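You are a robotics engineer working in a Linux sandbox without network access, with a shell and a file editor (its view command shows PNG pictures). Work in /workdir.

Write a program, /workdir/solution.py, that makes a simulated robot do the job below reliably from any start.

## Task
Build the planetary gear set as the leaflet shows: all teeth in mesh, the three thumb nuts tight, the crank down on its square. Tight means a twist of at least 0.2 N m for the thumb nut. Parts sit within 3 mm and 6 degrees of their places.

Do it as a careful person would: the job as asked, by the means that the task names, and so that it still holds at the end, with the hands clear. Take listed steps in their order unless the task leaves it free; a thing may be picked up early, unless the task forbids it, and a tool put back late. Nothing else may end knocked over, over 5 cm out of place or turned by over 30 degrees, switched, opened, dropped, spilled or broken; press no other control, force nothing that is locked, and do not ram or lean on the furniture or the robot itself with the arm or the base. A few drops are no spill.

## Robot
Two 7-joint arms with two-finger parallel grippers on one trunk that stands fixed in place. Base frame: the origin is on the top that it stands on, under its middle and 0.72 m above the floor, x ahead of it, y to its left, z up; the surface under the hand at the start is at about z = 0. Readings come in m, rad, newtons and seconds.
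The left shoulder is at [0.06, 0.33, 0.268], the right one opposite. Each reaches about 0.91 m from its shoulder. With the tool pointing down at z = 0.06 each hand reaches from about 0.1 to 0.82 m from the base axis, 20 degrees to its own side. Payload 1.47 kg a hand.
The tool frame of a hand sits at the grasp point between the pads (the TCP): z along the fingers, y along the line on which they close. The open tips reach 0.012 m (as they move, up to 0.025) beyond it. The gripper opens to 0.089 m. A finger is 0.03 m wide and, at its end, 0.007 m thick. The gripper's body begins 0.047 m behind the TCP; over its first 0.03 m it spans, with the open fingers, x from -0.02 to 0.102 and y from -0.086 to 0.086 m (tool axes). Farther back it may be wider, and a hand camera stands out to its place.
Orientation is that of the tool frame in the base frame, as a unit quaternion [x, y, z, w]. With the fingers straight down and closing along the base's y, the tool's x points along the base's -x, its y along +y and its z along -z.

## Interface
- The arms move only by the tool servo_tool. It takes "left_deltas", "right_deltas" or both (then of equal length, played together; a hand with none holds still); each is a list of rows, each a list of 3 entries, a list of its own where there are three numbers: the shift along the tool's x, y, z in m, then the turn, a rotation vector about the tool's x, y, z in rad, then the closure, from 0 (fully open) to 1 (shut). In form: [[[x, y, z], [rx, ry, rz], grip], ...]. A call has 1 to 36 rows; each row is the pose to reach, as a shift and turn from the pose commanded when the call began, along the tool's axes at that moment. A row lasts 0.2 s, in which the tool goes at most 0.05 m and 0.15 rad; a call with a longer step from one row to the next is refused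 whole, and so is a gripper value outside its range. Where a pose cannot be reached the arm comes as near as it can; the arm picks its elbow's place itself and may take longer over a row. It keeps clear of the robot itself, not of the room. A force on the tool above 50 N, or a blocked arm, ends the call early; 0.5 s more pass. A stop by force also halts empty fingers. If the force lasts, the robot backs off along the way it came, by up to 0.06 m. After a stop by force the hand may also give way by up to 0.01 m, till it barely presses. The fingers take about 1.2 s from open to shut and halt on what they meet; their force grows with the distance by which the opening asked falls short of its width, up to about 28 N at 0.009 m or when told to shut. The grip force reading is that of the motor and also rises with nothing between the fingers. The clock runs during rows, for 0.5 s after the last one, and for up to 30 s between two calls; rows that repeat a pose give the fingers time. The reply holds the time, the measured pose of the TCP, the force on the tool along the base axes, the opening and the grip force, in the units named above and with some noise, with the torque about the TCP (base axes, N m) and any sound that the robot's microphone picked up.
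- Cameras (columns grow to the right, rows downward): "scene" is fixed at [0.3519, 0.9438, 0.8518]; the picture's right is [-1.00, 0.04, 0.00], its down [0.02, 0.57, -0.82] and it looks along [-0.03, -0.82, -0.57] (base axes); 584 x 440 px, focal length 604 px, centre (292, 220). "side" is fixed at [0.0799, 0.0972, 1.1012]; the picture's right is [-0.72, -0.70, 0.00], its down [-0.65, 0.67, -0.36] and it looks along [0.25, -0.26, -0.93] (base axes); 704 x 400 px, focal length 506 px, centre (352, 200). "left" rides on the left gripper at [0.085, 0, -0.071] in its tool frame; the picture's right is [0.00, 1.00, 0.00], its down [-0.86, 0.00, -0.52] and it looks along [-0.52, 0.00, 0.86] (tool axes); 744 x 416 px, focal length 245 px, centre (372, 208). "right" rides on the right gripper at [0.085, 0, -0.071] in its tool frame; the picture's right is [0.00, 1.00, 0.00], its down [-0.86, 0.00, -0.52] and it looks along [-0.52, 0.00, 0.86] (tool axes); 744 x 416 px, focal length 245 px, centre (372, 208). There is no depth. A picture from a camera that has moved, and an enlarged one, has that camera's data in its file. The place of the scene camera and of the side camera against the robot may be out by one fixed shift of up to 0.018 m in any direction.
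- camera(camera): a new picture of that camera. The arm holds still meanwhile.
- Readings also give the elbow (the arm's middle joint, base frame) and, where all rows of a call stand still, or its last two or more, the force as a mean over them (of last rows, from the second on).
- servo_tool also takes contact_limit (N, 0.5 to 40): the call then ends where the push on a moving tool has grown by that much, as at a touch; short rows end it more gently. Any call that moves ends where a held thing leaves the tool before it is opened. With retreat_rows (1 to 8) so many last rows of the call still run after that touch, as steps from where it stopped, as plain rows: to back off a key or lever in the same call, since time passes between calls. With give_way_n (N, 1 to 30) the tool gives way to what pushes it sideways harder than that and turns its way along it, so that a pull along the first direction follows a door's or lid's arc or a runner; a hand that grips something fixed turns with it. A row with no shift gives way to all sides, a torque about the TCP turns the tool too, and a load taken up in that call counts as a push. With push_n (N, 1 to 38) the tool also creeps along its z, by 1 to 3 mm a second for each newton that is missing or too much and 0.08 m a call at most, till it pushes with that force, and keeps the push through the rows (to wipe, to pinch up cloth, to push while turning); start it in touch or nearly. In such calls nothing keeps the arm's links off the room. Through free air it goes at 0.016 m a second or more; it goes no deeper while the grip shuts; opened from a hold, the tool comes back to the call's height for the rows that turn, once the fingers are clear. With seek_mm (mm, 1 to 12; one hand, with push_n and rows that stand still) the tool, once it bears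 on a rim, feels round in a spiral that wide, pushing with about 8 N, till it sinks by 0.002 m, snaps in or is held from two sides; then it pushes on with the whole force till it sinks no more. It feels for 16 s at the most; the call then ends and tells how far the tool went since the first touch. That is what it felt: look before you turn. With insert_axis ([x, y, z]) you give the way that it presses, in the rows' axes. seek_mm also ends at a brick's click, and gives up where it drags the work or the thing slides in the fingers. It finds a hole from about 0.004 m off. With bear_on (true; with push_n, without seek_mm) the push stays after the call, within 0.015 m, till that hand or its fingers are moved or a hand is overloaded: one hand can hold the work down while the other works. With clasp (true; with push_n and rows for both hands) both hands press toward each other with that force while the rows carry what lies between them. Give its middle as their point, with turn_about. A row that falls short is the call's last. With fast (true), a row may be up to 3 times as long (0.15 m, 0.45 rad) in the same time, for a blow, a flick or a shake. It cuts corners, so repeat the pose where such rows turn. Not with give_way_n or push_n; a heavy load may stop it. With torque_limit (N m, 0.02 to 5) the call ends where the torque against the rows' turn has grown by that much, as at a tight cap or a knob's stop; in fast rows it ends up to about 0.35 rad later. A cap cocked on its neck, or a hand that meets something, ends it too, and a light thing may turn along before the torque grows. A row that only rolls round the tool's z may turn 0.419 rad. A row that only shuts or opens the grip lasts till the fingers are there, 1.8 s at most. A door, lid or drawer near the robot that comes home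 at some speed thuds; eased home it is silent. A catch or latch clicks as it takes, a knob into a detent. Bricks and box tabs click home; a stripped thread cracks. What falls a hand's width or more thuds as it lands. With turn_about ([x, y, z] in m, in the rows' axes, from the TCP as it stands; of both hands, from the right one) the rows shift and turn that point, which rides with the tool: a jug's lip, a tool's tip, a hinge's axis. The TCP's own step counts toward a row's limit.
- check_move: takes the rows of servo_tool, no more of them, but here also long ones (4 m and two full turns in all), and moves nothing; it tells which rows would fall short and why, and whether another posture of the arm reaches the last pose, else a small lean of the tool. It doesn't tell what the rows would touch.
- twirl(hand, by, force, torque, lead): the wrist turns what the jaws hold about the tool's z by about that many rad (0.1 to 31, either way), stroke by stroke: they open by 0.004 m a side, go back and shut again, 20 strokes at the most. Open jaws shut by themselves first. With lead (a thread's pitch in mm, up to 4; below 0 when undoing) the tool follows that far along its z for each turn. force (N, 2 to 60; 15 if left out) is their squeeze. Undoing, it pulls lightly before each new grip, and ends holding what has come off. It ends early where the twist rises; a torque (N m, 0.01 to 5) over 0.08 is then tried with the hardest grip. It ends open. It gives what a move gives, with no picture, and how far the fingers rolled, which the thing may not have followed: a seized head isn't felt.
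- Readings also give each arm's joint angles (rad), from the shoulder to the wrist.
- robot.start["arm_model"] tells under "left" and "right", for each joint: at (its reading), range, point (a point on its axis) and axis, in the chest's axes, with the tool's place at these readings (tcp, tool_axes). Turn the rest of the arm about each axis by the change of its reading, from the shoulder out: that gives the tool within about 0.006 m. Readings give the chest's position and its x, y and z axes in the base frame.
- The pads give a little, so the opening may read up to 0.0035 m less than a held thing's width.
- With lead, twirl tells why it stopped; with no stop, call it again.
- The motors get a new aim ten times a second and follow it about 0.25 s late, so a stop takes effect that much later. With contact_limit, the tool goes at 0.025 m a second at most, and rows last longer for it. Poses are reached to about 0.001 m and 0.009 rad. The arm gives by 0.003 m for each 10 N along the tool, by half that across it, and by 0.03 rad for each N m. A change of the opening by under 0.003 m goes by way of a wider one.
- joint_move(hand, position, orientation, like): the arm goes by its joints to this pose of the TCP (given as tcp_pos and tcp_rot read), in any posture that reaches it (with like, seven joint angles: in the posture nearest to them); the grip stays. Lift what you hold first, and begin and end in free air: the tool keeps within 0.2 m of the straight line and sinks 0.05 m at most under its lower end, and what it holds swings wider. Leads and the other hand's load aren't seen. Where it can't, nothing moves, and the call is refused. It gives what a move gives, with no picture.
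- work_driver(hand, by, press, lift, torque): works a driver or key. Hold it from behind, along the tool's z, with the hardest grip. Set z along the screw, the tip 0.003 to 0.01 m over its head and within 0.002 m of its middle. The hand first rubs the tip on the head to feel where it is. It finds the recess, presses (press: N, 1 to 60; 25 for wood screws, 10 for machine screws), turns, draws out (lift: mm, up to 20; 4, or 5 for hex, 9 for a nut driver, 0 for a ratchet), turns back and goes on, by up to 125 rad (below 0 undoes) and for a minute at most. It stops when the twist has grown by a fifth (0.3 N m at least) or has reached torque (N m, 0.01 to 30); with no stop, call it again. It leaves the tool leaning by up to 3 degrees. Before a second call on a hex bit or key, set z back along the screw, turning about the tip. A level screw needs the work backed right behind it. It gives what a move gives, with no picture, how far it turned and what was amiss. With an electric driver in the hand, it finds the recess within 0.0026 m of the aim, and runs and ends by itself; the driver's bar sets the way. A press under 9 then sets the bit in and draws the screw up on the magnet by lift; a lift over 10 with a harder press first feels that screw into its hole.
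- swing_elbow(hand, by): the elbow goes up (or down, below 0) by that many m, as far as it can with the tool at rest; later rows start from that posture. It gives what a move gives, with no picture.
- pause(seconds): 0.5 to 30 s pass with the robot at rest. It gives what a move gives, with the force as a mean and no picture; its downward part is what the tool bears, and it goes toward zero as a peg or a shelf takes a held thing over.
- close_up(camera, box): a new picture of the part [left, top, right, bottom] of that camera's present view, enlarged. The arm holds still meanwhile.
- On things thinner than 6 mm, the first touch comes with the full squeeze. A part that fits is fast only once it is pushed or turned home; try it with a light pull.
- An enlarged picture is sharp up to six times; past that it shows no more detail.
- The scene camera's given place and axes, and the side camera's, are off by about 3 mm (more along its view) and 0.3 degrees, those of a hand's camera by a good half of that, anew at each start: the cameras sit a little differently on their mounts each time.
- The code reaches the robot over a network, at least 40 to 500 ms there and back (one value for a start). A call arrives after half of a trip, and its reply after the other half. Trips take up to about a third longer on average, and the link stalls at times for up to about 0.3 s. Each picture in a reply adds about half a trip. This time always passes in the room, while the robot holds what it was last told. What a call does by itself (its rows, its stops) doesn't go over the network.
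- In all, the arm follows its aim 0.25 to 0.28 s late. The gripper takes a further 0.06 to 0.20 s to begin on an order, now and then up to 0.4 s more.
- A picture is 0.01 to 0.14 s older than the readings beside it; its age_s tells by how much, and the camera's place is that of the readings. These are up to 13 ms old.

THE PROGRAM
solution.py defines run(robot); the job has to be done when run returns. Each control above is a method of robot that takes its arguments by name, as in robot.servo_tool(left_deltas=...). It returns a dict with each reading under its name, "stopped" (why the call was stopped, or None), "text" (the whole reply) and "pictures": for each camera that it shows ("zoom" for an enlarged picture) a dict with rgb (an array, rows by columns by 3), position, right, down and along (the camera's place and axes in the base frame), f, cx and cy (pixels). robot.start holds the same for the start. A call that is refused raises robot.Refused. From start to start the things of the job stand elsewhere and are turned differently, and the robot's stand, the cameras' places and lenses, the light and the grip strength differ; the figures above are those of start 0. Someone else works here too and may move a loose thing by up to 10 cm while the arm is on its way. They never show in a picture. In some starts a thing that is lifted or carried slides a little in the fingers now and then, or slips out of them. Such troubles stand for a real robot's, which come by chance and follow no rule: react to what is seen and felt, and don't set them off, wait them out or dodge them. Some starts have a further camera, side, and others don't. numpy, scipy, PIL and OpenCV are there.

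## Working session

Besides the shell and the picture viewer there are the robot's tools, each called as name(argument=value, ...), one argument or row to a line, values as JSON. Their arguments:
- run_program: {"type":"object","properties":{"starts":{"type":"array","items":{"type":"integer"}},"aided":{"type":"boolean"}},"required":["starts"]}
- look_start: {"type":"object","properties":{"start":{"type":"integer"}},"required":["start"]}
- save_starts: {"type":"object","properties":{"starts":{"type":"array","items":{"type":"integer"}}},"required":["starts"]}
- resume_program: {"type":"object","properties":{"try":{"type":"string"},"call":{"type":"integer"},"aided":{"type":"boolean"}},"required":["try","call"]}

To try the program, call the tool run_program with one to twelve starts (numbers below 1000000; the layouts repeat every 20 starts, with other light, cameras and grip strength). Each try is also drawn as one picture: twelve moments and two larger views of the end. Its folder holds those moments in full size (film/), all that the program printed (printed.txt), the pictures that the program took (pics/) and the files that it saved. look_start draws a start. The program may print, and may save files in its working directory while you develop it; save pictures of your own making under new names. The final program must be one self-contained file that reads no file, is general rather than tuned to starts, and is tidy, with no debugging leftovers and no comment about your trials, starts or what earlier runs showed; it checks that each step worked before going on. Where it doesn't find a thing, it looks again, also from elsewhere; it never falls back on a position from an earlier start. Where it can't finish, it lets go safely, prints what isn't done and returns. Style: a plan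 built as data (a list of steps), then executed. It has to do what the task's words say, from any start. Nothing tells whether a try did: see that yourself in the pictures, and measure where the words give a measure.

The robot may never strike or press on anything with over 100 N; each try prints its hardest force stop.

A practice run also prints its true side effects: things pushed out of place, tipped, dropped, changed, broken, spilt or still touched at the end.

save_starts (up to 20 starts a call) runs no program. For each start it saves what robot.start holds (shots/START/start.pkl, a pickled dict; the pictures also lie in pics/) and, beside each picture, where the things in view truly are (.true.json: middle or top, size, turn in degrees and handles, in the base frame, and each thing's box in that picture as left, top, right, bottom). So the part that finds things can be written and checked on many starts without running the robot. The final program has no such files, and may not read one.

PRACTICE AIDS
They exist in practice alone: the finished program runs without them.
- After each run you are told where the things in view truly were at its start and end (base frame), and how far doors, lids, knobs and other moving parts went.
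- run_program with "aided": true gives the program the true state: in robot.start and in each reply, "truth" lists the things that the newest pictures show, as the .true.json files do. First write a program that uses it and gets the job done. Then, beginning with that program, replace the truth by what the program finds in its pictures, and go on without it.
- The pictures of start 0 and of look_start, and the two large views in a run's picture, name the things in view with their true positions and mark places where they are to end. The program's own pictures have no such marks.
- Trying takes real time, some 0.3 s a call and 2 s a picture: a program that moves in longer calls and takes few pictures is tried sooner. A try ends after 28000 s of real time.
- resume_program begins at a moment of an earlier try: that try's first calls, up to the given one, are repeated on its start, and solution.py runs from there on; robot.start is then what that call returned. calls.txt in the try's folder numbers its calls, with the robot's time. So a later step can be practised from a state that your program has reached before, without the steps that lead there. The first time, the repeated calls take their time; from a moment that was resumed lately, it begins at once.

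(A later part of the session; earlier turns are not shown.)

run_program(
  starts=[20,21,23,24,26,27,30,33,35,38],
)

```text
start 20: the program ran to its end; ended at 30 s after 14 calls; force stops 0; side effects: none; picture: runs/008_start20/film.png
truly, at the start (base frame, m): flanged bush middle [0.315, 0.0, 0.018], turned -146.0 degrees; flanged bush middle [0.267, 0.155, 0.018], turned 23.0 degrees; flanged bush middle [0.284, 0.047, 0.018], turned 19.0 degrees; flanged bush middle [0.13, -0.012, 0.018], turned 174.0 degrees; sun gear middle [0.581, -0.515, 0.033], turned -31.0 degrees; planet gear middle [0.135, -0.089, 0.016], turned 38.0 degrees; planet gear middle [0.414, -0.49, 0.016], turned 174.0 degrees; planet gear middle [0.34, -0.41, 0.016], turned -79.0 degrees; ring gear middle [0.445, 0.065, 0.012], turned -87.0 degrees; gear bridge middle [0.455, -0.35, 0.008], turned -65.0 degrees; crank middle [0.264, -0.507, 0.025], turned -95.0 degrees; thumb nut middle [0.212, -0.063, 0.011], turned -12.0 degrees; thumb nut middle [0.533, -0.109, 0.011], turned -12.0 degrees; thumb nut middle [0.345, -0.305, 0.011], turned 81.0 degrees; gear set leaflet middle [0.665, -0.14, 0.133], turned -90.0 degrees; lower arm middle [0.311, -0.809, 0.067], turned -90.0 degrees
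truly, at the end (base frame, m): flanged bush middle [0.315, 0.0, 0.018], turned -146.0 degrees; flanged bush middle [0.267, 0.155, 0.018], turned 23.0 degrees; flanged bush middle [0.284, 0.047, 0.018], turned 19.0 degrees; flanged bush middle [0.13, -0.012, 0.018], turned 174.0 degrees; sun gear middle [0.581, -0.515, 0.033], turned -31.0 degrees; planet gear middle [0.135, -0.089, 0.016], turned 38.0 degrees; planet gear middle [0.414, -0.49, 0.016], turned 174.0 degrees; planet gear middle [0.34, -0.41, 0.016], turned -79.0 degrees; ring gear middle [0.445, 0.065, 0.012], turned -87.0 degrees; gear bridge middle [0.455, -0.35, 0.008], turned -65.0 degrees; crank middle [0.264, -0.507, 0.025], turned -95.0 degrees; thumb nut middle [0.212, -0.063, 0.011], turned -12.0 degrees; thumb nut middle [0.533, -0.109, 0.011], turned -12.0 degrees; thumb nut middle [0.345, -0.305, 0.011], turned 81.0 degrees; scrap tray middle [0.391, 0.335, 0.018], turned -90.0 degrees; new module middle [0.266, 0.365, 0.016], turned -90.0 degrees

start 21: the program ran to its end; ended at 31 s after 14 calls; force stops 0; side effects: none; picture: runs/008_start21/film.png
truly, at the start (base frame, m): flanged bush middle [0.11, 0.002, 0.018], turned 127.0 degrees; flanged bush middle [0.211, 0.145, 0.018], turned 56.0 degrees; flanged bush middle [0.156, -0.087, 0.018], turned 165.0 degrees; flanged bush middle [0.228, 0.231, 0.018], turned 18.0 degrees; sun gear middle [0.329, -0.409, 0.033], turned 116.0 degrees; planet gear middle [0.42, -0.419, 0.016], turned 66.0 degrees; planet gear middle [0.136, -0.182, 0.016], turned 18.0 degrees; planet gear middle [0.18, -0.396, 0.016], turned -5.0 degrees; ring gear middle [0.421, 0.11, 0.012], turned 104.0 degrees; gear bridge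 middle [0.441, -0.275, 0.008], turned 45.0 degrees; crank middle [0.532, -0.517, 0.025], turned -6.0 degrees; thumb nut middle [0.329, -0.287, 0.011], turned -130.0 degrees; thumb nut middle [0.206, -0.064, 0.011], turned -89.0 degrees; thumb nut middle [0.159, -0.033, 0.011], turned 91.0 degrees; gear set leaflet middle [0.654, -0.118, 0.133], turned -93.0 degrees
truly, at the end (base frame, m): flanged bush middle [0.11, 0.002, 0.018], turned 127.0 degrees; flanged bush middle [0.211, 0.145, 0.018], turned 56.0 degrees; flanged bush middle [0.156, -0.087, 0.018], turned 165.0 degrees; flanged bush middle [0.228, 0.231, 0.018], turned 18.0 degrees; sun gear middle [0.329, -0.409, 0.033], turned 116.0 degrees; planet gear middle [0.42, -0.419, 0.016], turned 66.0 degrees; planet gear middle [0.136, -0.182, 0.016], turned 18.0 degrees; planet gear middle [0.18, -0.396, 0.016], turned -5.0 degrees; ring gear middle [0.421, 0.11, 0.012], turned 104.0 degrees; gear bridge middle [0.441, -0.275, 0.008], turned 45.0 degrees; crank middle [0.532, -0.517, 0.025], turned -6.0 degrees; thumb nut middle [0.329, -0.287, 0.011], turned -130.0 degrees; thumb nut middle [0.206, -0.064, 0.011], turned -89.0 degrees; thumb nut middle [0.159, -0.033, 0.011], turned 91.0 degrees; scrap tray middle [0.391, 0.335, 0.018], turned -90.0 degrees; new module middle [0.266, 0.365, 0.016], turned -90.0 degrees

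start 23: the program ran to its end; ended at 31 s after 14 calls; force stops 0; side effects: none; picture: runs/008_start23/film.png
truly, at the start (base frame, m): flanged bush middle [0.34, 0.303, 0.018], turned -116.0 degrees; flanged bush middle [0.535, 0.017, 0.018], turned -74.0 degrees; flanged bush middle [0.282, 0.066, 0.018], turned -99.0 degrees; flanged bush middle [0.299, 0.125, 0.018], turned 92.0 degrees; sun gear middle [0.311, -0.242, 0.033], turned -105.0 degrees; planet gear middle [0.368, -0.446, 0.016], turned 109.0 degrees; planet gear middle [0.192, 0.127, 0.016], turned -82.0 degrees; planet gear middle [0.652, -0.32, 0.016], turned -101.0 degrees; ring gear middle [0.446, 0.173, 0.012], turned -82.0 degrees; gear bridge middle [0.44, -0.259, 0.008], turned -44.0 degrees; crank middle [0.132, -0.228, 0.025], turned 172.0 degrees; thumb nut middle [0.181, 0.05, 0.011], turned 78.0 degrees; thumb nut middle [0.269, -0.037, 0.011], turned 144.0 degrees; thumb nut middle [0.178, -0.111, 0.011], turned 109.0 degrees; gear set leaflet middle [0.668, -0.042, 0.133], turned -90.0 degrees; scrap tray middle [0.391, 0.435, 0.018], turned -90.0 degrees
truly, at the end (base frame, m): flanged bush middle [0.34, 0.303, 0.018], turned -116.0 degrees; flanged bush middle [0.535, 0.017, 0.018], turned -74.0 degrees; flanged bush middle [0.282, 0.066, 0.018], turned -99.0 degrees; flanged bush middle [0.299, 0.125, 0.018], turned 92.0 degrees; sun gear middle [0.311, -0.242, 0.033], turned -105.0 degrees; planet gear middle [0.368, -0.446, 0.016], turned 109.0 degrees; planet gear middle [0.192, 0.127, 0.016], turned -82.0 degrees; planet gear middle [0.652, -0.32, 0.016], turned -101.0 degrees; ring gear middle [0.446, 0.173, 0.012], turned -82.0 degrees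; gear bridge middle [0.44, -0.259, 0.008], turned -44.0 degrees; crank middle [0.132, -0.228, 0.025], turned 172.0 degrees; thumb nut middle [0.181, 0.05, 0.011], turned 78.0 degrees; thumb nut middle [0.269, -0.037, 0.011], turned 144.0 degrees; thumb nut middle [0.178, -0.111, 0.011], turned 109.0 degrees; gear set leaflet middle [0.668, -0.042, 0.133], turned -90.0 degrees; new module middle [0.266, 0.465, 0.016], turned -90.0 degrees

start 24: the program ran to its end; ended at 30 s after 14 calls; force stops 0; side effects: none; picture: runs/008_start24/film.png
truly, at the start (base frame, m): flanged bush middle [0.246, -0.158, 0.018], turned 153.0 degrees; flanged bush middle [0.262, -0.09, 0.018], turned 16.0 degrees; flanged bush middle [0.183, -0.028, 0.018], turned -27.0 degrees; flanged bush middle [0.172, -0.236, 0.018], turned -66.0 degrees; sun gear middle [0.237, -0.319, 0.033], turned 102.0 degrees; planet gear middle [0.327, -0.405, 0.016], turned -99.0 degrees; planet gear middle [0.352, -0.292, 0.016], turned 51.0 degrees; planet gear middle [0.478, -0.527, 0.016], turned -38.0 degrees; ring gear middle [0.425, 0.12, 0.012], turned 15.0 degrees; gear bridge middle [0.481, -0.32, 0.008], turned -52.0 degrees; crank middle [0.443, -0.421, 0.025], turned 4.0 degrees; thumb nut middle [0.238, 0.064, 0.011], turned 21.0 degrees; thumb nut middle [0.27, -0.208, 0.011], turned 152.0 degrees; thumb nut middle [0.144, -0.187, 0.011], turned -131.0 degrees; gear set leaflet middle [0.673, -0.142, 0.133], turned -90.0 degrees; lower arm middle [0.311, -0.809, 0.067], turned -90.0 degrees
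truly, at the end (base frame, m): flanged bush middle [0.246, -0.158, 0.018], turned 153.0 degrees; flanged bush middle [0.262, -0.09, 0.018], turned 16.0 degrees; flanged bush middle [0.183, -0.028, 0.018], turned -27.0 degrees; flanged bush middle [0.172, -0.236, 0.018], turned -66.0 degrees; sun gear middle [0.237, -0.319, 0.033], turned 102.0 degrees; planet gear middle [0.327, -0.405, 0.016], turned -99.0 degrees; planet gear middle [0.352, -0.292, 0.016], turned 51.0 degrees; planet gear middle [0.478, -0.527, 0.016], turned -38.0 degrees; ring gear middle [0.425, 0.12, 0.012], turned 15.0 degrees; gear bridge middle [0.481, -0.32, 0.008], turned -52.0 degrees; crank middle [0.443, -0.421, 0.025], turned 4.0 degrees; thumb nut middle [0.238, 0.064, 0.011], turned 21.0 degrees; thumb nut middle [0.27, -0.208, 0.011], turned 152.0 degrees; thumb nut middle [0.144, -0.187, 0.011], turned -131.0 degrees; scrap tray middle [0.391, 0.335, 0.018], turned -90.0 degrees; new module middle [0.266, 0.365, 0.016], turned -90.0 degrees

start 26: the program ran to its end; ended at 29 s after 14 calls; force stops 0; side effects: none; picture: runs/008_start26/film.png
truly, at the start (base frame, m): flanged bush middle [0.295, 0.095, 0.018], turned -38.0 degrees; flanged bush middle [0.218, 0.079, 0.018], turned 178.0 degrees; flanged bush middle [0.207, -0.039, 0.018], turned -8.0 degrees; flanged bush middle [0.199, 0.178, 0.018], turned 125.0 degrees; sun gear middle [0.517, -0.444, 0.033], turned -179.0 degrees; planet gear middle [0.388, -0.422, 0.016], turned 170.0 degrees; planet gear middle [0.317, -0.295, 0.016], turned -49.0 degrees; planet gear middle [0.517, -0.339, 0.016], turned -9.0 degrees; ring gear middle [0.452, 0.217, 0.012], turned -95.0 degrees;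 gear bridge middle [0.511, -0.219, 0.008], turned -60.0 degrees; crank middle [0.229, -0.149, 0.025], turned 57.0 degrees; thumb nut middle [0.254, -0.062, 0.011], turned -2.0 degrees; thumb nut middle [0.519, 0.074, 0.011], turned -56.0 degrees; thumb nut middle [0.143, -0.264, 0.011], turned -128.0 degrees; gear set leaflet middle [0.665, -0.04, 0.133], turned -90.0 degrees; scrap tray middle [0.391, 0.435, 0.018], turned -90.0 degrees
truly, at the end (base frame, m): flanged bush middle [0.295, 0.095, 0.018], turned -38.0 degrees; flanged bush middle [0.218, 0.079, 0.018], turned 178.0 degrees; flanged bush middle [0.207, -0.039, 0.018], turned -8.0 degrees; flanged bush middle [0.199, 0.178, 0.018], turned 125.0 degrees; sun gear middle [0.517, -0.444, 0.033], turned -179.0 degrees; planet gear middle [0.388, -0.422, 0.016], turned 170.0 degrees; planet gear middle [0.317, -0.295, 0.016], turned -49.0 degrees; planet gear middle [0.517, -0.339, 0.016], turned -9.0 degrees; ring gear middle [0.452, 0.217, 0.012], turned -95.0 degrees; gear bridge middle [0.511, -0.219, 0.008], turned -60.0 degrees; crank middle [0.229, -0.149, 0.025], turned 57.0 degrees; thumb nut middle [0.254, -0.062, 0.011], turned -2.0 degrees; thumb nut middle [0.519, 0.074, 0.011], turned -56.0 degrees; thumb nut middle [0.143, -0.264, 0.011], turned -128.0 degrees; gear set leaflet middle [0.665, -0.04, 0.133], turned -90.0 degrees; new module middle [0.266, 0.465, 0.016], turned -90.0 degrees

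start 27: the program ran to its end; ended at 27 s after 14 calls; force stops 0; side effects: none; picture: runs/008_start27/film.png
truly, at the start (base frame, m): flanged bush middle [0.241, -0.054, 0.018], turned 159.0 degrees; flanged bush middle [0.236, 0.238, 0.018], turned 124.0 degrees; flanged bush middle [0.28, -0.171, 0.018], turned 149.0 degrees; flanged bush middle [0.158, -0.085, 0.018], turned 151.0 degrees; sun gear middle [0.371, -0.281, 0.033], turned 146.0 degrees; planet gear middle [0.229, -0.273, 0.016], turned 81.0 degrees; planet gear middle [0.134, -0.217, 0.016], turned 125.0 degrees; planet gear middle [0.411, -0.522, 0.016], turned -176.0 degrees; ring gear middle [0.421, 0.101, 0.012], turned 9.0 degrees; gear bridge middle [0.512, -0.319, 0.008], turned -60.0 degrees; crank middle [0.69, -0.442, 0.025], turned -140.0 degrees; thumb nut middle [0.265, 0.027, 0.011], turned -71.0 degrees; thumb nut middle [0.299, -0.312, 0.011], turned -147.0 degrees; thumb nut middle [0.384, -0.4, 0.011], turned -40.0 degrees; lower arm middle [0.311, -0.809, 0.067], turned -90.0 degrees; gear set leaflet middle [0.67, -0.159, 0.133], turned -90.0 degrees
truly, at the end (base frame, m): flanged bush middle [0.241, -0.054, 0.018], turned 159.0 degrees; flanged bush middle [0.236, 0.238, 0.018], turned 124.0 degrees; flanged bush middle [0.28, -0.171, 0.018], turned 149.0 degrees; flanged bush middle [0.158, -0.085, 0.018], turned 151.0 degrees; sun gear middle [0.371, -0.281, 0.033], turned 146.0 degrees; planet gear middle [0.229, -0.273, 0.016], turned 81.0 degrees; planet gear middle [0.134, -0.217, 0.016], turned 125.0 degrees; planet gear middle [0.411, -0.522, 0.016], turned -176.0 degrees; ring gear middle [0.421, 0.101, 0.012], turned 9.0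 degrees; gear bridge middle [0.512, -0.319, 0.008], turned -60.0 degrees; crank middle [0.69, -0.442, 0.025], turned -140.0 degrees; thumb nut middle [0.265, 0.027, 0.011], turned -71.0 degrees; thumb nut middle [0.299, -0.312, 0.011], turned -147.0 degrees; thumb nut middle [0.384, -0.4, 0.011], turned -40.0 degrees; scrap tray middle [0.391, 0.335, 0.018], turned -90.0 degrees; new module middle [0.266, 0.365, 0.016], turned -90.0 degrees

start 30: the program ran to its end; ended at 33 s after 14 calls; force stops 0; side effects: none; picture: runs/008_start30/film.png
truly, at the start (base frame, m): flanged bush middle [0.216, 0.394, 0.018], turned 90.0 degrees; flanged bush middle [0.424, 0.08, 0.018], turned 152.0 degrees; flanged bush middle [0.076, 0.026, 0.018], turned -13.0 degrees; flanged bush middle [0.151, 0.155, 0.018], turned -96.0 degrees; sun gear middle [0.079, -0.088, 0.033], turned -124.0 degrees; planet gear middle [0.094, -0.183, 0.016], turned 2.0 degrees; planet gear middle [0.256, -0.277, 0.016], turned -90.0 degrees; planet gear middle [0.479, -0.345, 0.016], turned -171.0 degrees; ring gear middle [0.314, 0.236, 0.012], turned -83.0 degrees; gear bridge middle [0.411, -0.169, 0.008], turned -60.0 degrees; crank middle [0.292, -0.189, 0.025], turned 46.0 degrees; thumb nut middle [0.198, -0.102, 0.011], turned -52.0 degrees; thumb nut middle [0.188, -0.196, 0.011], turned 117.0 degrees; thumb nut middle [0.413, -0.057, 0.011], turned -175.0 degrees; gear set leaflet middle [0.565, 0.01, 0.133], turned -90.0 degrees
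truly, at the end (base frame, m): flanged bush middle [0.216, 0.394, 0.018], turned 90.0 degrees; flanged bush middle [0.424, 0.08, 0.018], turned 152.0 degrees; flanged bush middle [0.076, 0.026, 0.018], turned -13.0 degrees; flanged bush middle [0.151, 0.155, 0.018], turned -96.0 degrees; sun gear middle [0.079, -0.088, 0.033], turned -124.0 degrees; planet gear middle [0.094, -0.183, 0.016], turned 2.0 degrees; planet gear middle [0.256, -0.277, 0.016], turned -90.0 degrees; planet gear middle [0.479, -0.345, 0.016], turned -171.0 degrees; ring gear middle [0.314, 0.236, 0.012], turned -83.0 degrees; gear bridge middle [0.411, -0.169, 0.008], turned -60.0 degrees; crank middle [0.292, -0.189, 0.025], turned 46.0 degrees; thumb nut middle [0.198, -0.102, 0.011], turned -52.0 degrees; thumb nut middle [0.188, -0.196, 0.011], turned 117.0 degrees; thumb nut middle [0.413, -0.057, 0.011], turned -175.0 degrees; gear set leaflet middle [0.565, 0.01, 0.133], turned -90.0 degrees; new module middle [0.166, 0.515, 0.016], turned -90.0 degrees

start 33: the program ran to its end; ended at 32 s after 14 calls; force stops 0; side effects: none; picture: runs/008_start33/film.png
truly, at the start (base frame, m): flanged bush middle [0.261, 0.074, 0.018], turned -177.0 degrees; flanged bush middle [0.273, -0.04, 0.018], turned -24.0 degrees; flanged bush middle [0.303, 0.302, 0.018], turned 126.0 degrees; flanged bush middle [0.524, -0.043, 0.018], turned 110.0 degrees; sun gear middle [0.165, -0.034, 0.033], turned -40.0 degrees; planet gear middle [0.344, -0.449, 0.016], turned -156.0 degrees; planet gear middle [0.264, -0.359, 0.016], turned -178.0 degrees; planet gear middle [0.416, -0.23, 0.016], turned 143.0 degrees; ring gear middle [0.426, 0.179, 0.012], turned -88.0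 degrees; gear bridge middle [0.189, -0.171, 0.008], turned 49.0 degrees; crank middle [0.559, -0.377, 0.025], turned 43.0 degrees; thumb nut middle [0.119, 0.23, 0.011], turned 152.0 degrees; thumb nut middle [0.057, 0.069, 0.011], turned -59.0 degrees; thumb nut middle [0.249, 0.123, 0.011], turned -83.0 degrees; gear set leaflet middle [0.663, -0.106, 0.133], turned -92.0 degrees
truly, at the end (base frame, m): flanged bush middle [0.261, 0.074, 0.018], turned -177.0 degrees; flanged bush middle [0.273, -0.04, 0.018], turned -24.0 degrees; flanged bush middle [0.303, 0.302, 0.018], turned 126.0 degrees; flanged bush middle [0.524, -0.043, 0.018], turned 110.0 degrees; sun gear middle [0.165, -0.034, 0.033], turned -40.0 degrees; planet gear middle [0.344, -0.449, 0.016], turned -156.0 degrees; planet gear middle [0.264, -0.359, 0.016], turned -178.0 degrees; planet gear middle [0.416, -0.23, 0.016], turned 143.0 degrees; ring gear middle [0.426, 0.179, 0.012], turned -88.0 degrees; gear bridge middle [0.189, -0.171, 0.008], turned 49.0 degrees; crank middle [0.559, -0.377, 0.025], turned 43.0 degrees; thumb nut middle [0.119, 0.23, 0.011], turned 152.0 degrees; thumb nut middle [0.057, 0.069, 0.011], turned -59.0 degrees; thumb nut middle [0.249, 0.123, 0.011], turned -83.0 degrees; new module middle [0.266, 0.465, 0.016], turned -90.0 degrees; gear set leaflet middle [0.663, -0.106, 0.133], turned -92.0 degrees

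start 35: the program ran to its end; ended at 33 s after 14 calls; force stops 0; side effects: none; picture: runs/008_start35/film.png
truly, at the start (base frame, m): flanged bush middle [0.162, 0.248, 0.018], turned -69.0 degrees; flanged bush middle [0.179, -0.056, 0.018], turned 110.0 degrees; flanged bush middle [0.485, 0.079, 0.018], turned -20.0 degrees; flanged bush middle [0.332, 0.373, 0.018], turned 94.0 degrees; sun gear middle [0.253, -0.373, 0.033], turned 158.0 degrees; planet gear middle [0.255, -0.161, 0.016], turned 176.0 degrees; planet gear middle [0.194, -0.251, 0.016], turned 74.0 degrees; planet gear middle [0.373, -0.314, 0.016], turned 78.0 degrees; ring gear middle [0.336, 0.241, 0.012], turned -93.0 degrees; gear bridge middle [0.461, -0.169, 0.008], turned -60.0 degrees; crank middle [0.524, -0.319, 0.025], turned 63.0 degrees; thumb nut middle [0.11, -0.056, 0.011], turned -105.0 degrees; thumb nut middle [0.351, -0.163, 0.011], turned 146.0 degrees; thumb nut middle [0.197, 0.044, 0.011], turned -157.0 degrees; gear set leaflet middle [0.615, 0.01, 0.133], turned -90.0 degrees
truly, at the end (base frame, m): flanged bush middle [0.162, 0.248, 0.018], turned -69.0 degrees; flanged bush middle [0.179, -0.056, 0.018], turned 110.0 degrees; flanged bush middle [0.485, 0.079, 0.018], turned -20.0 degrees; flanged bush middle [0.332, 0.373, 0.018], turned 94.0 degrees; sun gear middle [0.253, -0.373, 0.033], turned 158.0 degrees; planet gear middle [0.255, -0.161, 0.016], turned 176.0 degrees; planet gear middle [0.194, -0.251, 0.016], turned 74.0 degrees; planet gear middle [0.373, -0.314, 0.016], turned 78.0 degrees; ring gear middle [0.336, 0.241, 0.012], turned -93.0 degrees; gear bridge middle [0.461, -0.169, 0.008], turned -60.0 degrees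; crank middle [0.524, -0.319, 0.025], turned 63.0 degrees; thumb nut middle [0.11, -0.056, 0.011], turned -105.0 degrees; thumb nut middle [0.351, -0.163, 0.011], turned 146.0 degrees; thumb nut middle [0.197, 0.044, 0.011], turned -157.0 degrees; gear set leaflet middle [0.615, 0.01, 0.133], turned -90.0 degrees; new module middle [0.216, 0.515, 0.016], turned -90.0 degrees

start 38: the program ran to its end; ended at 32 s after 14 calls; force stops 0; side effects: none; picture: runs/008_start38/film.png
truly, at the start (base frame, m): flanged bush middle [0.166, -0.028, 0.018], turned -179.0 degrees; flanged bush middle [0.198, 0.056, 0.018], turned -168.0 degrees; flanged bush middle [0.257, 0.022, 0.018], turned 155.0 degrees; flanged bush middle [0.233, 0.102, 0.018], turned 8.0 degrees; sun gear middle [0.137, -0.142, 0.033], turned -44.0 degrees; planet gear middle [0.454, -0.566, 0.016], turned 174.0 degrees; planet gear middle [0.232, -0.386, 0.016], turned 59.0 degrees; planet gear middle [0.344, -0.349, 0.016], turned 172.0 degrees; ring gear middle [0.386, 0.08, 0.012], turned -90.0 degrees; gear bridge middle [0.498, -0.331, 0.008], turned -55.0 degrees; crank middle [0.34, -0.479, 0.025], turned 71.0 degrees; thumb nut middle [0.083, -0.249, 0.011], turned 171.0 degrees; thumb nut middle [0.334, -0.286, 0.011], turned 172.0 degrees; thumb nut middle [0.222, -0.132, 0.011], turned 70.0 degrees; gear set leaflet middle [0.594, -0.015, 0.133], turned -88.0 degrees; lower arm middle [0.261, -0.809, 0.067], turned -90.0 degrees
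truly, at the end (base frame, m): flanged bush middle [0.166, -0.028, 0.018], turned -179.0 degrees; flanged bush middle [0.198, 0.056, 0.018], turned -168.0 degrees; flanged bush middle [0.257, 0.022, 0.018], turned 155.0 degrees; flanged bush middle [0.233, 0.102, 0.018], turned 8.0 degrees; sun gear middle [0.137, -0.142, 0.033], turned -44.0 degrees; planet gear middle [0.454, -0.566, 0.016], turned 174.0 degrees; planet gear middle [0.232, -0.386, 0.016], turned 59.0 degrees; planet gear middle [0.344, -0.349, 0.016], turned 172.0 degrees; ring gear middle [0.386, 0.08, 0.012], turned -90.0 degrees; gear bridge middle [0.498, -0.331, 0.008], turned -55.0 degrees; crank middle [0.34, -0.479, 0.025], turned 71.0 degrees; thumb nut middle [0.083, -0.249, 0.011], turned 171.0 degrees; thumb nut middle [0.334, -0.286, 0.011], turned 172.0 degrees; thumb nut middle [0.222, -0.132, 0.011], turned 70.0 degrees; gear set leaflet middle [0.594, -0.015, 0.133], turned -88.0 degrees; scrap tray middle [0.341, 0.335, 0.018], turned -90.0 degrees
```

```bash
cd /workdir; ls runs; cat runs/0*_start2[01]/log.txt; grep -h -A1 -E "0.15 +-?0.65" runs/0*_start3?/log.txt; grep -hv None runs/*/log.txt
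```

```text
002_start8
003_start8
004_start8
005_start8
006_start8
007_start8
008_start20
008_start21
008_start23
008_start24
008_start26
008_start27
008_start30
008_start33
008_start35
008_start38
right [ 0.15 -0.65  0.38] None [-1.007, -0.494, -0.206, 2.059, -0.096, 1.562, -0.888] 5.5
  reset [-1.009, -0.492, -0.204, 2.058, -0.098, 1.564, -0.885] [ 0.15 -0.65  0.38] 6.5 None
left [0.37 0.25 0.35] None [0.271, -0.538, -0.012, 2.189, -0.003, 1.487, -1.304] 9.6
left [ 0.37 -0.12  0.35] None [0.627, 0.278, 0.426, 1.372, -0.113, 1.52, -0.527] 12.5
left [0.15 0.65 0.38] None [-0.534, -0.572, -0.518, 2.039, -0.276, 1.611, -0.703] 19.3
  reset [-0.648, -0.541, -0.447, 2.04, -0.229, 1.595, -0.747] [0.15 0.65 0.38] 20.5 None
right [ 0.37 -0.44  0.35] None [-0.375, -0.508, 0.026, 2.164, 0.009, 1.485, -1.925] 24.0
right [ 0.37 -0.18  0.35] None [-0.19, -0.524, 0.478, 2.107, 0.232, 1.504, -1.354] 26.6
right [0.37 0.1  0.35] None [0.159, 0.305, 0.965, 1.443, -0.248, 1.522, -0.456] 29.2
right [ 0.15 -0.65  0.38] None [-0.105, -0.785, -0.723, 2.026, -0.494, 1.735, -0.447] 6.3
  reset [-0.993, -0.499, -0.22, 2.059, -0.103, 1.569, -0.89] [ 0.15 -0.65  0.38] 8.2 None
left [0.37 0.25 0.35] None [0.164, -0.527, 0.063, 2.176, 0.037, 1.492, -1.354] 11.6
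left [ 0.37 -0.12  0.35] None [0.539, 0.283, 0.525, 1.381, -0.141, 1.515, -0.515] 15.0
left [0.15 0.65 0.38] None [-0.604, -0.578, -0.473, 2.058, -0.253, 1.602, -0.723] 20.7
  reset [-0.831, -0.525, -0.325, 2.061, -0.166, 1.58, -0.822] [0.15 0.65 0.38] 21.8 None
right [ 0.37 -0.44  0.35] None [-0.356, -0.497, 0.009, 2.161, 0.0, 1.48, -1.922] 25.3
right [ 0.37 -0.18  0.35] None [-0.19, -0.513, 0.471, 2.096, 0.229, 1.511, -1.356] 28.3
right [0.37 0.1  0.35] None [0.159, 0.295, 0.958, 1.463, -0.246, 1.508, -0.456] 30.6
right [ 0.15 -0.65  0.38] None [-0.298, -0.674, -0.651, 2.033, -0.387, 1.67, -0.574] 6.7
  reset [-0.991, -0.492, -0.222, 2.054, -0.105, 1.574, -0.888] [ 0.15 -0.65  0.38] 9.1 None
left [0.37 0.25 0.35] None [0.623, -0.562, -0.265, 2.189, -0.14, 1.497, -1.157] 12.4
--
left [0.15 0.65 0.38] None [-0.213, -0.721, -0.691, 2.042, -0.433, 1.686, -0.522] 21.9
  reset [-0.915, -0.504, -0.278, 2.068, -0.129, 1.567, -0.86] [0.15 0.65 0.38] 23.5 None
right [ 0.37 -0.44  0.35] None [-0.356, -0.504, 0.009, 2.162, 0.007, 1.482, -1.922] 27.2
--
right [ 0.15 -0.65  0.38] None [-0.091, -0.785, -0.731, 2.021, -0.501, 1.737, -0.442] 6.2
  reset [-0.995, -0.494, -0.22, 2.058, -0.103, 1.567, -0.881] [ 0.15 -0.65  0.38] 8.2 None
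left [0.37 0.25 0.35] None [0.138, -0.539, 0.082, 2.189, 0.045, 1.487, -1.361] 11.4
--
left [0.15 0.65 0.38] None [-0.651, -0.557, -0.438, 2.054, -0.227, 1.595, -0.742] 21.3
  reset [-0.85, -0.518, -0.307, 2.059, -0.152, 1.576, -0.824] [0.15 0.65 0.38] 22.6 None
right [ 0.37 -0.44  0.35] None [-0.36, -0.508, 0.014, 2.162, 0.005, 1.489, -1.922] 26.5
--
right [ 0.15 -0.65  0.38] None [-0.251, -0.696, -0.672, 2.032, -0.408, 1.682, -0.548] 6.2
  reset [-0.993, -0.494, -0.22, 2.054, -0.103, 1.573, -0.892] [ 0.15 -0.65  0.38] 8.0 None
left [0.37 0.25 0.35] None [0.616, -0.553, -0.26, 2.18, -0.14, 1.503, -1.162] 11.1
--
left [0.15 0.65 0.38] None [-0.227, -0.71, -0.684, 2.04, -0.424, 1.681, -0.529] 20.7
  reset [-1.052, -0.489, -0.178, 2.066, -0.08, 1.56, -0.909] [0.15 0.65 0.38] 22.4 None
right [ 0.37 -0.44  0.35] None [-0.358, -0.503, 0.01, 2.162, 0.007, 1.48, -1.922] 26.0
--
right [ 0.15 -0.65  0.38] None [-0.841, -0.518, -0.325, 2.058, -0.157, 1.578, -0.829] 5.5
  reset [-1.025, -0.496, -0.195, 2.061, -0.093, 1.567, -0.895] [ 0.15 -0.65  0.38] 6.9 None
left [0.37 0.25 0.35] None [0.173, -0.538, 0.058, 2.189, 0.031, 1.487, -1.354] 10.2
--
left [0.15 0.65 0.38] None [-0.63, -0.559, -0.459, 2.056, -0.234, 1.595, -0.735] 20.0
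  reset [-0.827, -0.517, -0.33, 2.061, -0.157, 1.574, -0.819] [0.15 0.65 0.38] 21.3 None
right [ 0.37 -0.44  0.35] None [-0.384, -0.503, 0.033, 2.161, 0.012, 1.485, -1.927] 24.9
```

```bash
cd /workdir; ls -la . src dev; cat src/a_head.py src/b_shape.py
```

```text
.:
total 60
drwxr-xr-x  8 agent agent  4096 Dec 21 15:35 .
drwxr-xr-x 22 root  root   4096 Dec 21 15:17 ..
drwxr-xr-x  2 agent agent  4096 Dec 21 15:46 dev
-rw-r--r--  1 agent agent  1972 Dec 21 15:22 lay.py
drwxr-xr-x  2 agent agent  4096 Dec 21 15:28 pics
drwxr-xr-x 18 agent agent  4096 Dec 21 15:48 runs
drwxr-xr-x 22 agent agent  4096 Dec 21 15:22 shots
-rw-r--r--  1 agent agent 23304 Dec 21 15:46 solution.py
drwxr-xr-x  2 agent agent  4096 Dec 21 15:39 src
drwxr-xr-x  3 agent agent  4096 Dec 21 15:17 start0

dev:
total 80
drwxr-xr-x 2 agent agent 4096 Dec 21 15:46 .
drwxr-xr-x 8 agent agent 4096 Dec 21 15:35 ..
-rw-r--r-- 1 agent agent 2122 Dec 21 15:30 base.py
-rw-r--r-- 1 agent agent  492 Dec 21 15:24 e1.py
-rw-r--r-- 1 agent agent 1105 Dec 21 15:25 e2.py
-rw-r--r-- 1 agent agent 1653 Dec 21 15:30 e3.py
-rw-r--r-- 1 agent agent 2937 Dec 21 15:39 e4.py
-rw-r--r-- 1 agent agent 1469 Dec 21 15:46 e5.py
-rw-r--r-- 1 agent agent  866 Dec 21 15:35 g1.py
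-rw-r--r-- 1 agent agent 2537 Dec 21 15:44 g2.pkl
-rw-r--r-- 1 agent agent 1085 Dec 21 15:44 g2.py
-rw-r--r-- 1 agent agent 2580 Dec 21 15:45 g3.pkl
-rw-r--r-- 1 agent agent 1395 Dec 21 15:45 g3.py
-rw-r--r-- 1 agent agent 5963 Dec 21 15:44 geo.py
-rw-r--r-- 1 agent agent  338 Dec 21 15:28 mont.py
-rw-r--r-- 1 agent agent  813 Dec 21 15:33 ortho.py
-rw-r--r-- 1 agent agent 1279 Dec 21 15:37 t1.py
-rw-r--r-- 1 agent agent  685 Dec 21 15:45 t2.py
-rw-r--r-- 1 agent agent 1273 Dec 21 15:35 vis.py

src:
total 40
drwxr-xr-x 2 agent agent 4096 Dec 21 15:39 .
drwxr-xr-x 8 agent agent 4096 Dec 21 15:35 ..
-rw-r--r-- 1 agent agent 1590 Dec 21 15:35 a_head.py
-rw-r--r-- 1 agent agent 4453 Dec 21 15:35 b_shape.py
-rw-r--r-- 1 agent agent 7585 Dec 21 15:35 d_view.py
-rw-r--r-- 1 agent agent 8207 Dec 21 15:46 f_hand.py
"""Builds the planetary gear set: bushes, sun, planets, ring, bridge, thumb nuts, crank."""
from dataclasses import dataclass, field

import cv2
import numpy as np
from scipy.spatial.transform import Rotation

MM = 1e-3
TAU = 2 * np.pi
UP = np.array([0.0, 0.0, 1.0])


class Trouble(Exception):
    """A step went wrong; it may be tried again."""


# ---------------------------------------------------------------- poses

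def turn(vector):
    return Rotation.from_rotvec(vector).as_matrix()


def turn_vector(matrix):
    return Rotation.from_matrix(matrix).as_rotvec()


def pose(place=(0, 0, 0), rotation=None, yaw=0.0):
    out = np.eye(4)
    out[:3, :3] = turn([0, 0, yaw]) if rotation is None else rotation
    out[:3, 3] = place
    return out


def inverse(t):
    return pose(-t[:3, :3].T @ t[:3, 3], t[:3, :3].T)


def apply(t, points):
    return np.asarray(points) @ t[:3, :3].T + t[:3, 3]


def shifted(t, by):
    return pose(t[:3, 3] + by, t[:3, :3])


def nudged(t, step):
    """The pose moved by a shift and a turn along its own axes."""
    return t @ pose(step[:3], turn(step[3:]))


def yaw_of(t):
    return float(np.arctan2(t[1, 0] - t[0, 1], t[0, 0] + t[1, 1]))


def tilt_of(t):
    return float(np.arccos(np.clip(t[2, 2], -1, 1)))


def wrap(angle, period=TAU):
    return (angle + period / 2) % period - period / 2


def heading(angle):
    return np.array([np.cos(angle), np.sin(angle), 0.0])


def length(vector):
    return float(np.linalg.norm(vector))


def apart(a, b):
    """Level distance between two poses."""
    return length(a[:2, 3] - b[:2, 3])


# ---------------------------------------------------------------- shapes

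class Shape:
    """A body made of convex solids, with sample points on its edges. Built in mm, kept in m."""

    def __init__(self, spacing):
        self.spacing = spacing
        self.solids, self.corners, self.barrels = [], [], []
        self.points, self.tangents = np.zeros((0, 3)), np.zeros((0, 3))

    def _edge(self, points, tangents):
        self.points = np.vstack([self.points, points * MM])
        self.tangents = np.vstack([self.tangents, tangents])

    def line(self, a, b):
        a, b = np.array(a, float), np.array(b, float)
        n = max(1, round(length(b - a) / self.spacing))
        share = (np.arange(n)[:, None] + 0.5) / n
        self._edge(a + share * (b - a), np.tile((b - a) / length(b - a), (n, 1)))
        return self

    def circle(self, radius, z, at=(0, 0)):
        n = max(16, round(TAU * radius / self.spacing))
        a = np.arange(n) * TAU / n
        self._edge(np.c_[at[0] + radius * np.cos(a), at[1] + radius * np.sin(a), np.full(n, z)],
                   np.c_[-np.sin(a), np.cos(a), np.zeros(n)])
        return self

    def solid(self, low, high, z0, z1):
        """The solid between two like, convex, anticlockwise outlines at two heights."""
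        low, high = np.c_[low, np.full(len(low), z0)] * MM, np.c_[high, np.full(len(high), z1)] * MM
        normals = np.cross(np.roll(low, -1, 0) - low, high - low)
        normals /= np.linalg.norm(normals, axis=1, keepdims=True)
        offsets = np.r_[(normals * low).sum(1), -z0 * MM, z1 * MM]
        self.solids.append((np.vstack([normals, -UP, UP]), offsets))
        self.corners.append(np.vstack([low, high]))
        return self

    def lathe(self, profile, at=(0, 0)):
        """A round body through the (radius, z) pairs of the profile."""
        a = np.arange(32) * TAU / 32
        unit = np.c_[np.cos(a), np.sin(a)]
        for (r0, z0), (r1, z1) in zip(profile, profile[1:]):
            if z1 > z0:
                self.solid(at + r0 * unit, at + r1 * unit, z0, z1)
                if r0 == r1:
                    self.barrels.append(np.array([*at, r0, z0, z1]) * MM)
        for radius, z in profile:
            self.circle(radius, z, at)
        return self

    def prism(self, outline, z0, z1, sides=None, uprights=None):
        """An upright block; sides and uprights name those of its edges that can be seen."""
        outline = np.array(outline, float)
        n = len(outline)
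        for k in range(n) if sides is None else sides:
            for z in (z0, z1):
                self.line([*outline[k], z], [*outline[(k + 1) % n], z])
        for k in range(n) if uprights is None else uprights:
            self.line([*outline[k], z0], [*outline[k], z1])
        return self.solid(outline, outline, z0, z1)

    def edges(self, eye):
        """All edge samples, with the flanks of round solids as they appear from the eye."""
        points, tangents = [self.points], [self.tangents]
        for x, y, radius, z0, z1 in self.barrels:
            reach = np.hypot(eye[0] - x, eye[1] - y)
            if reach > 1.3 * radius:
                n = max(1, round((z1 - z0) / (self.spacing * MM)))
                z = z0 + (np.arange(n) + 0.5) / n * (z1 - z0)
                for side in (-1, 1):
                    a = np.arctan2(eye[1] - y, eye[0] - x) + side * np.arccos(radius / reach)
                    points.append(np.c_[np.full(n, x + radius * np.cos(a)), np.full(n, y + radius * np.sin(a)), z])
                    tangents.append(np.tile(UP, (n, 1)))
        return np.vstack(points), np.vstack(tangents)

    def hides(self, points, eye, margin):
        """Which points the body, grown by the margin, hides from the eye (all in the body's frame)."""
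        hidden = np.zeros(len(points), bool)
        ray = eye - points
        for normals, offsets in self.solids:
            room = offsets + margin - points @ normals.T
            rate = ray @ normals.T
            rate[np.abs(rate) < 1e-12] = 1e-12
            at = room / rate
            enter = np.where(rate < 0, at, 0.0).max(1)
            leave = np.where(rate > 0, at, 1.0).min(1)
            hidden |= np.maximum(enter, 0.0) < np.minimum(leave, 1.0)
        return hidden


def spun(outline, angle):
    return np.array(outline, float) @ turn([0, 0, angle])[:2, :2].T


def box(x0, x1, y0, y1):
    return np.array([(x0, y0), (x1, y0), (x1, y1), (x0, y1)], float)
```

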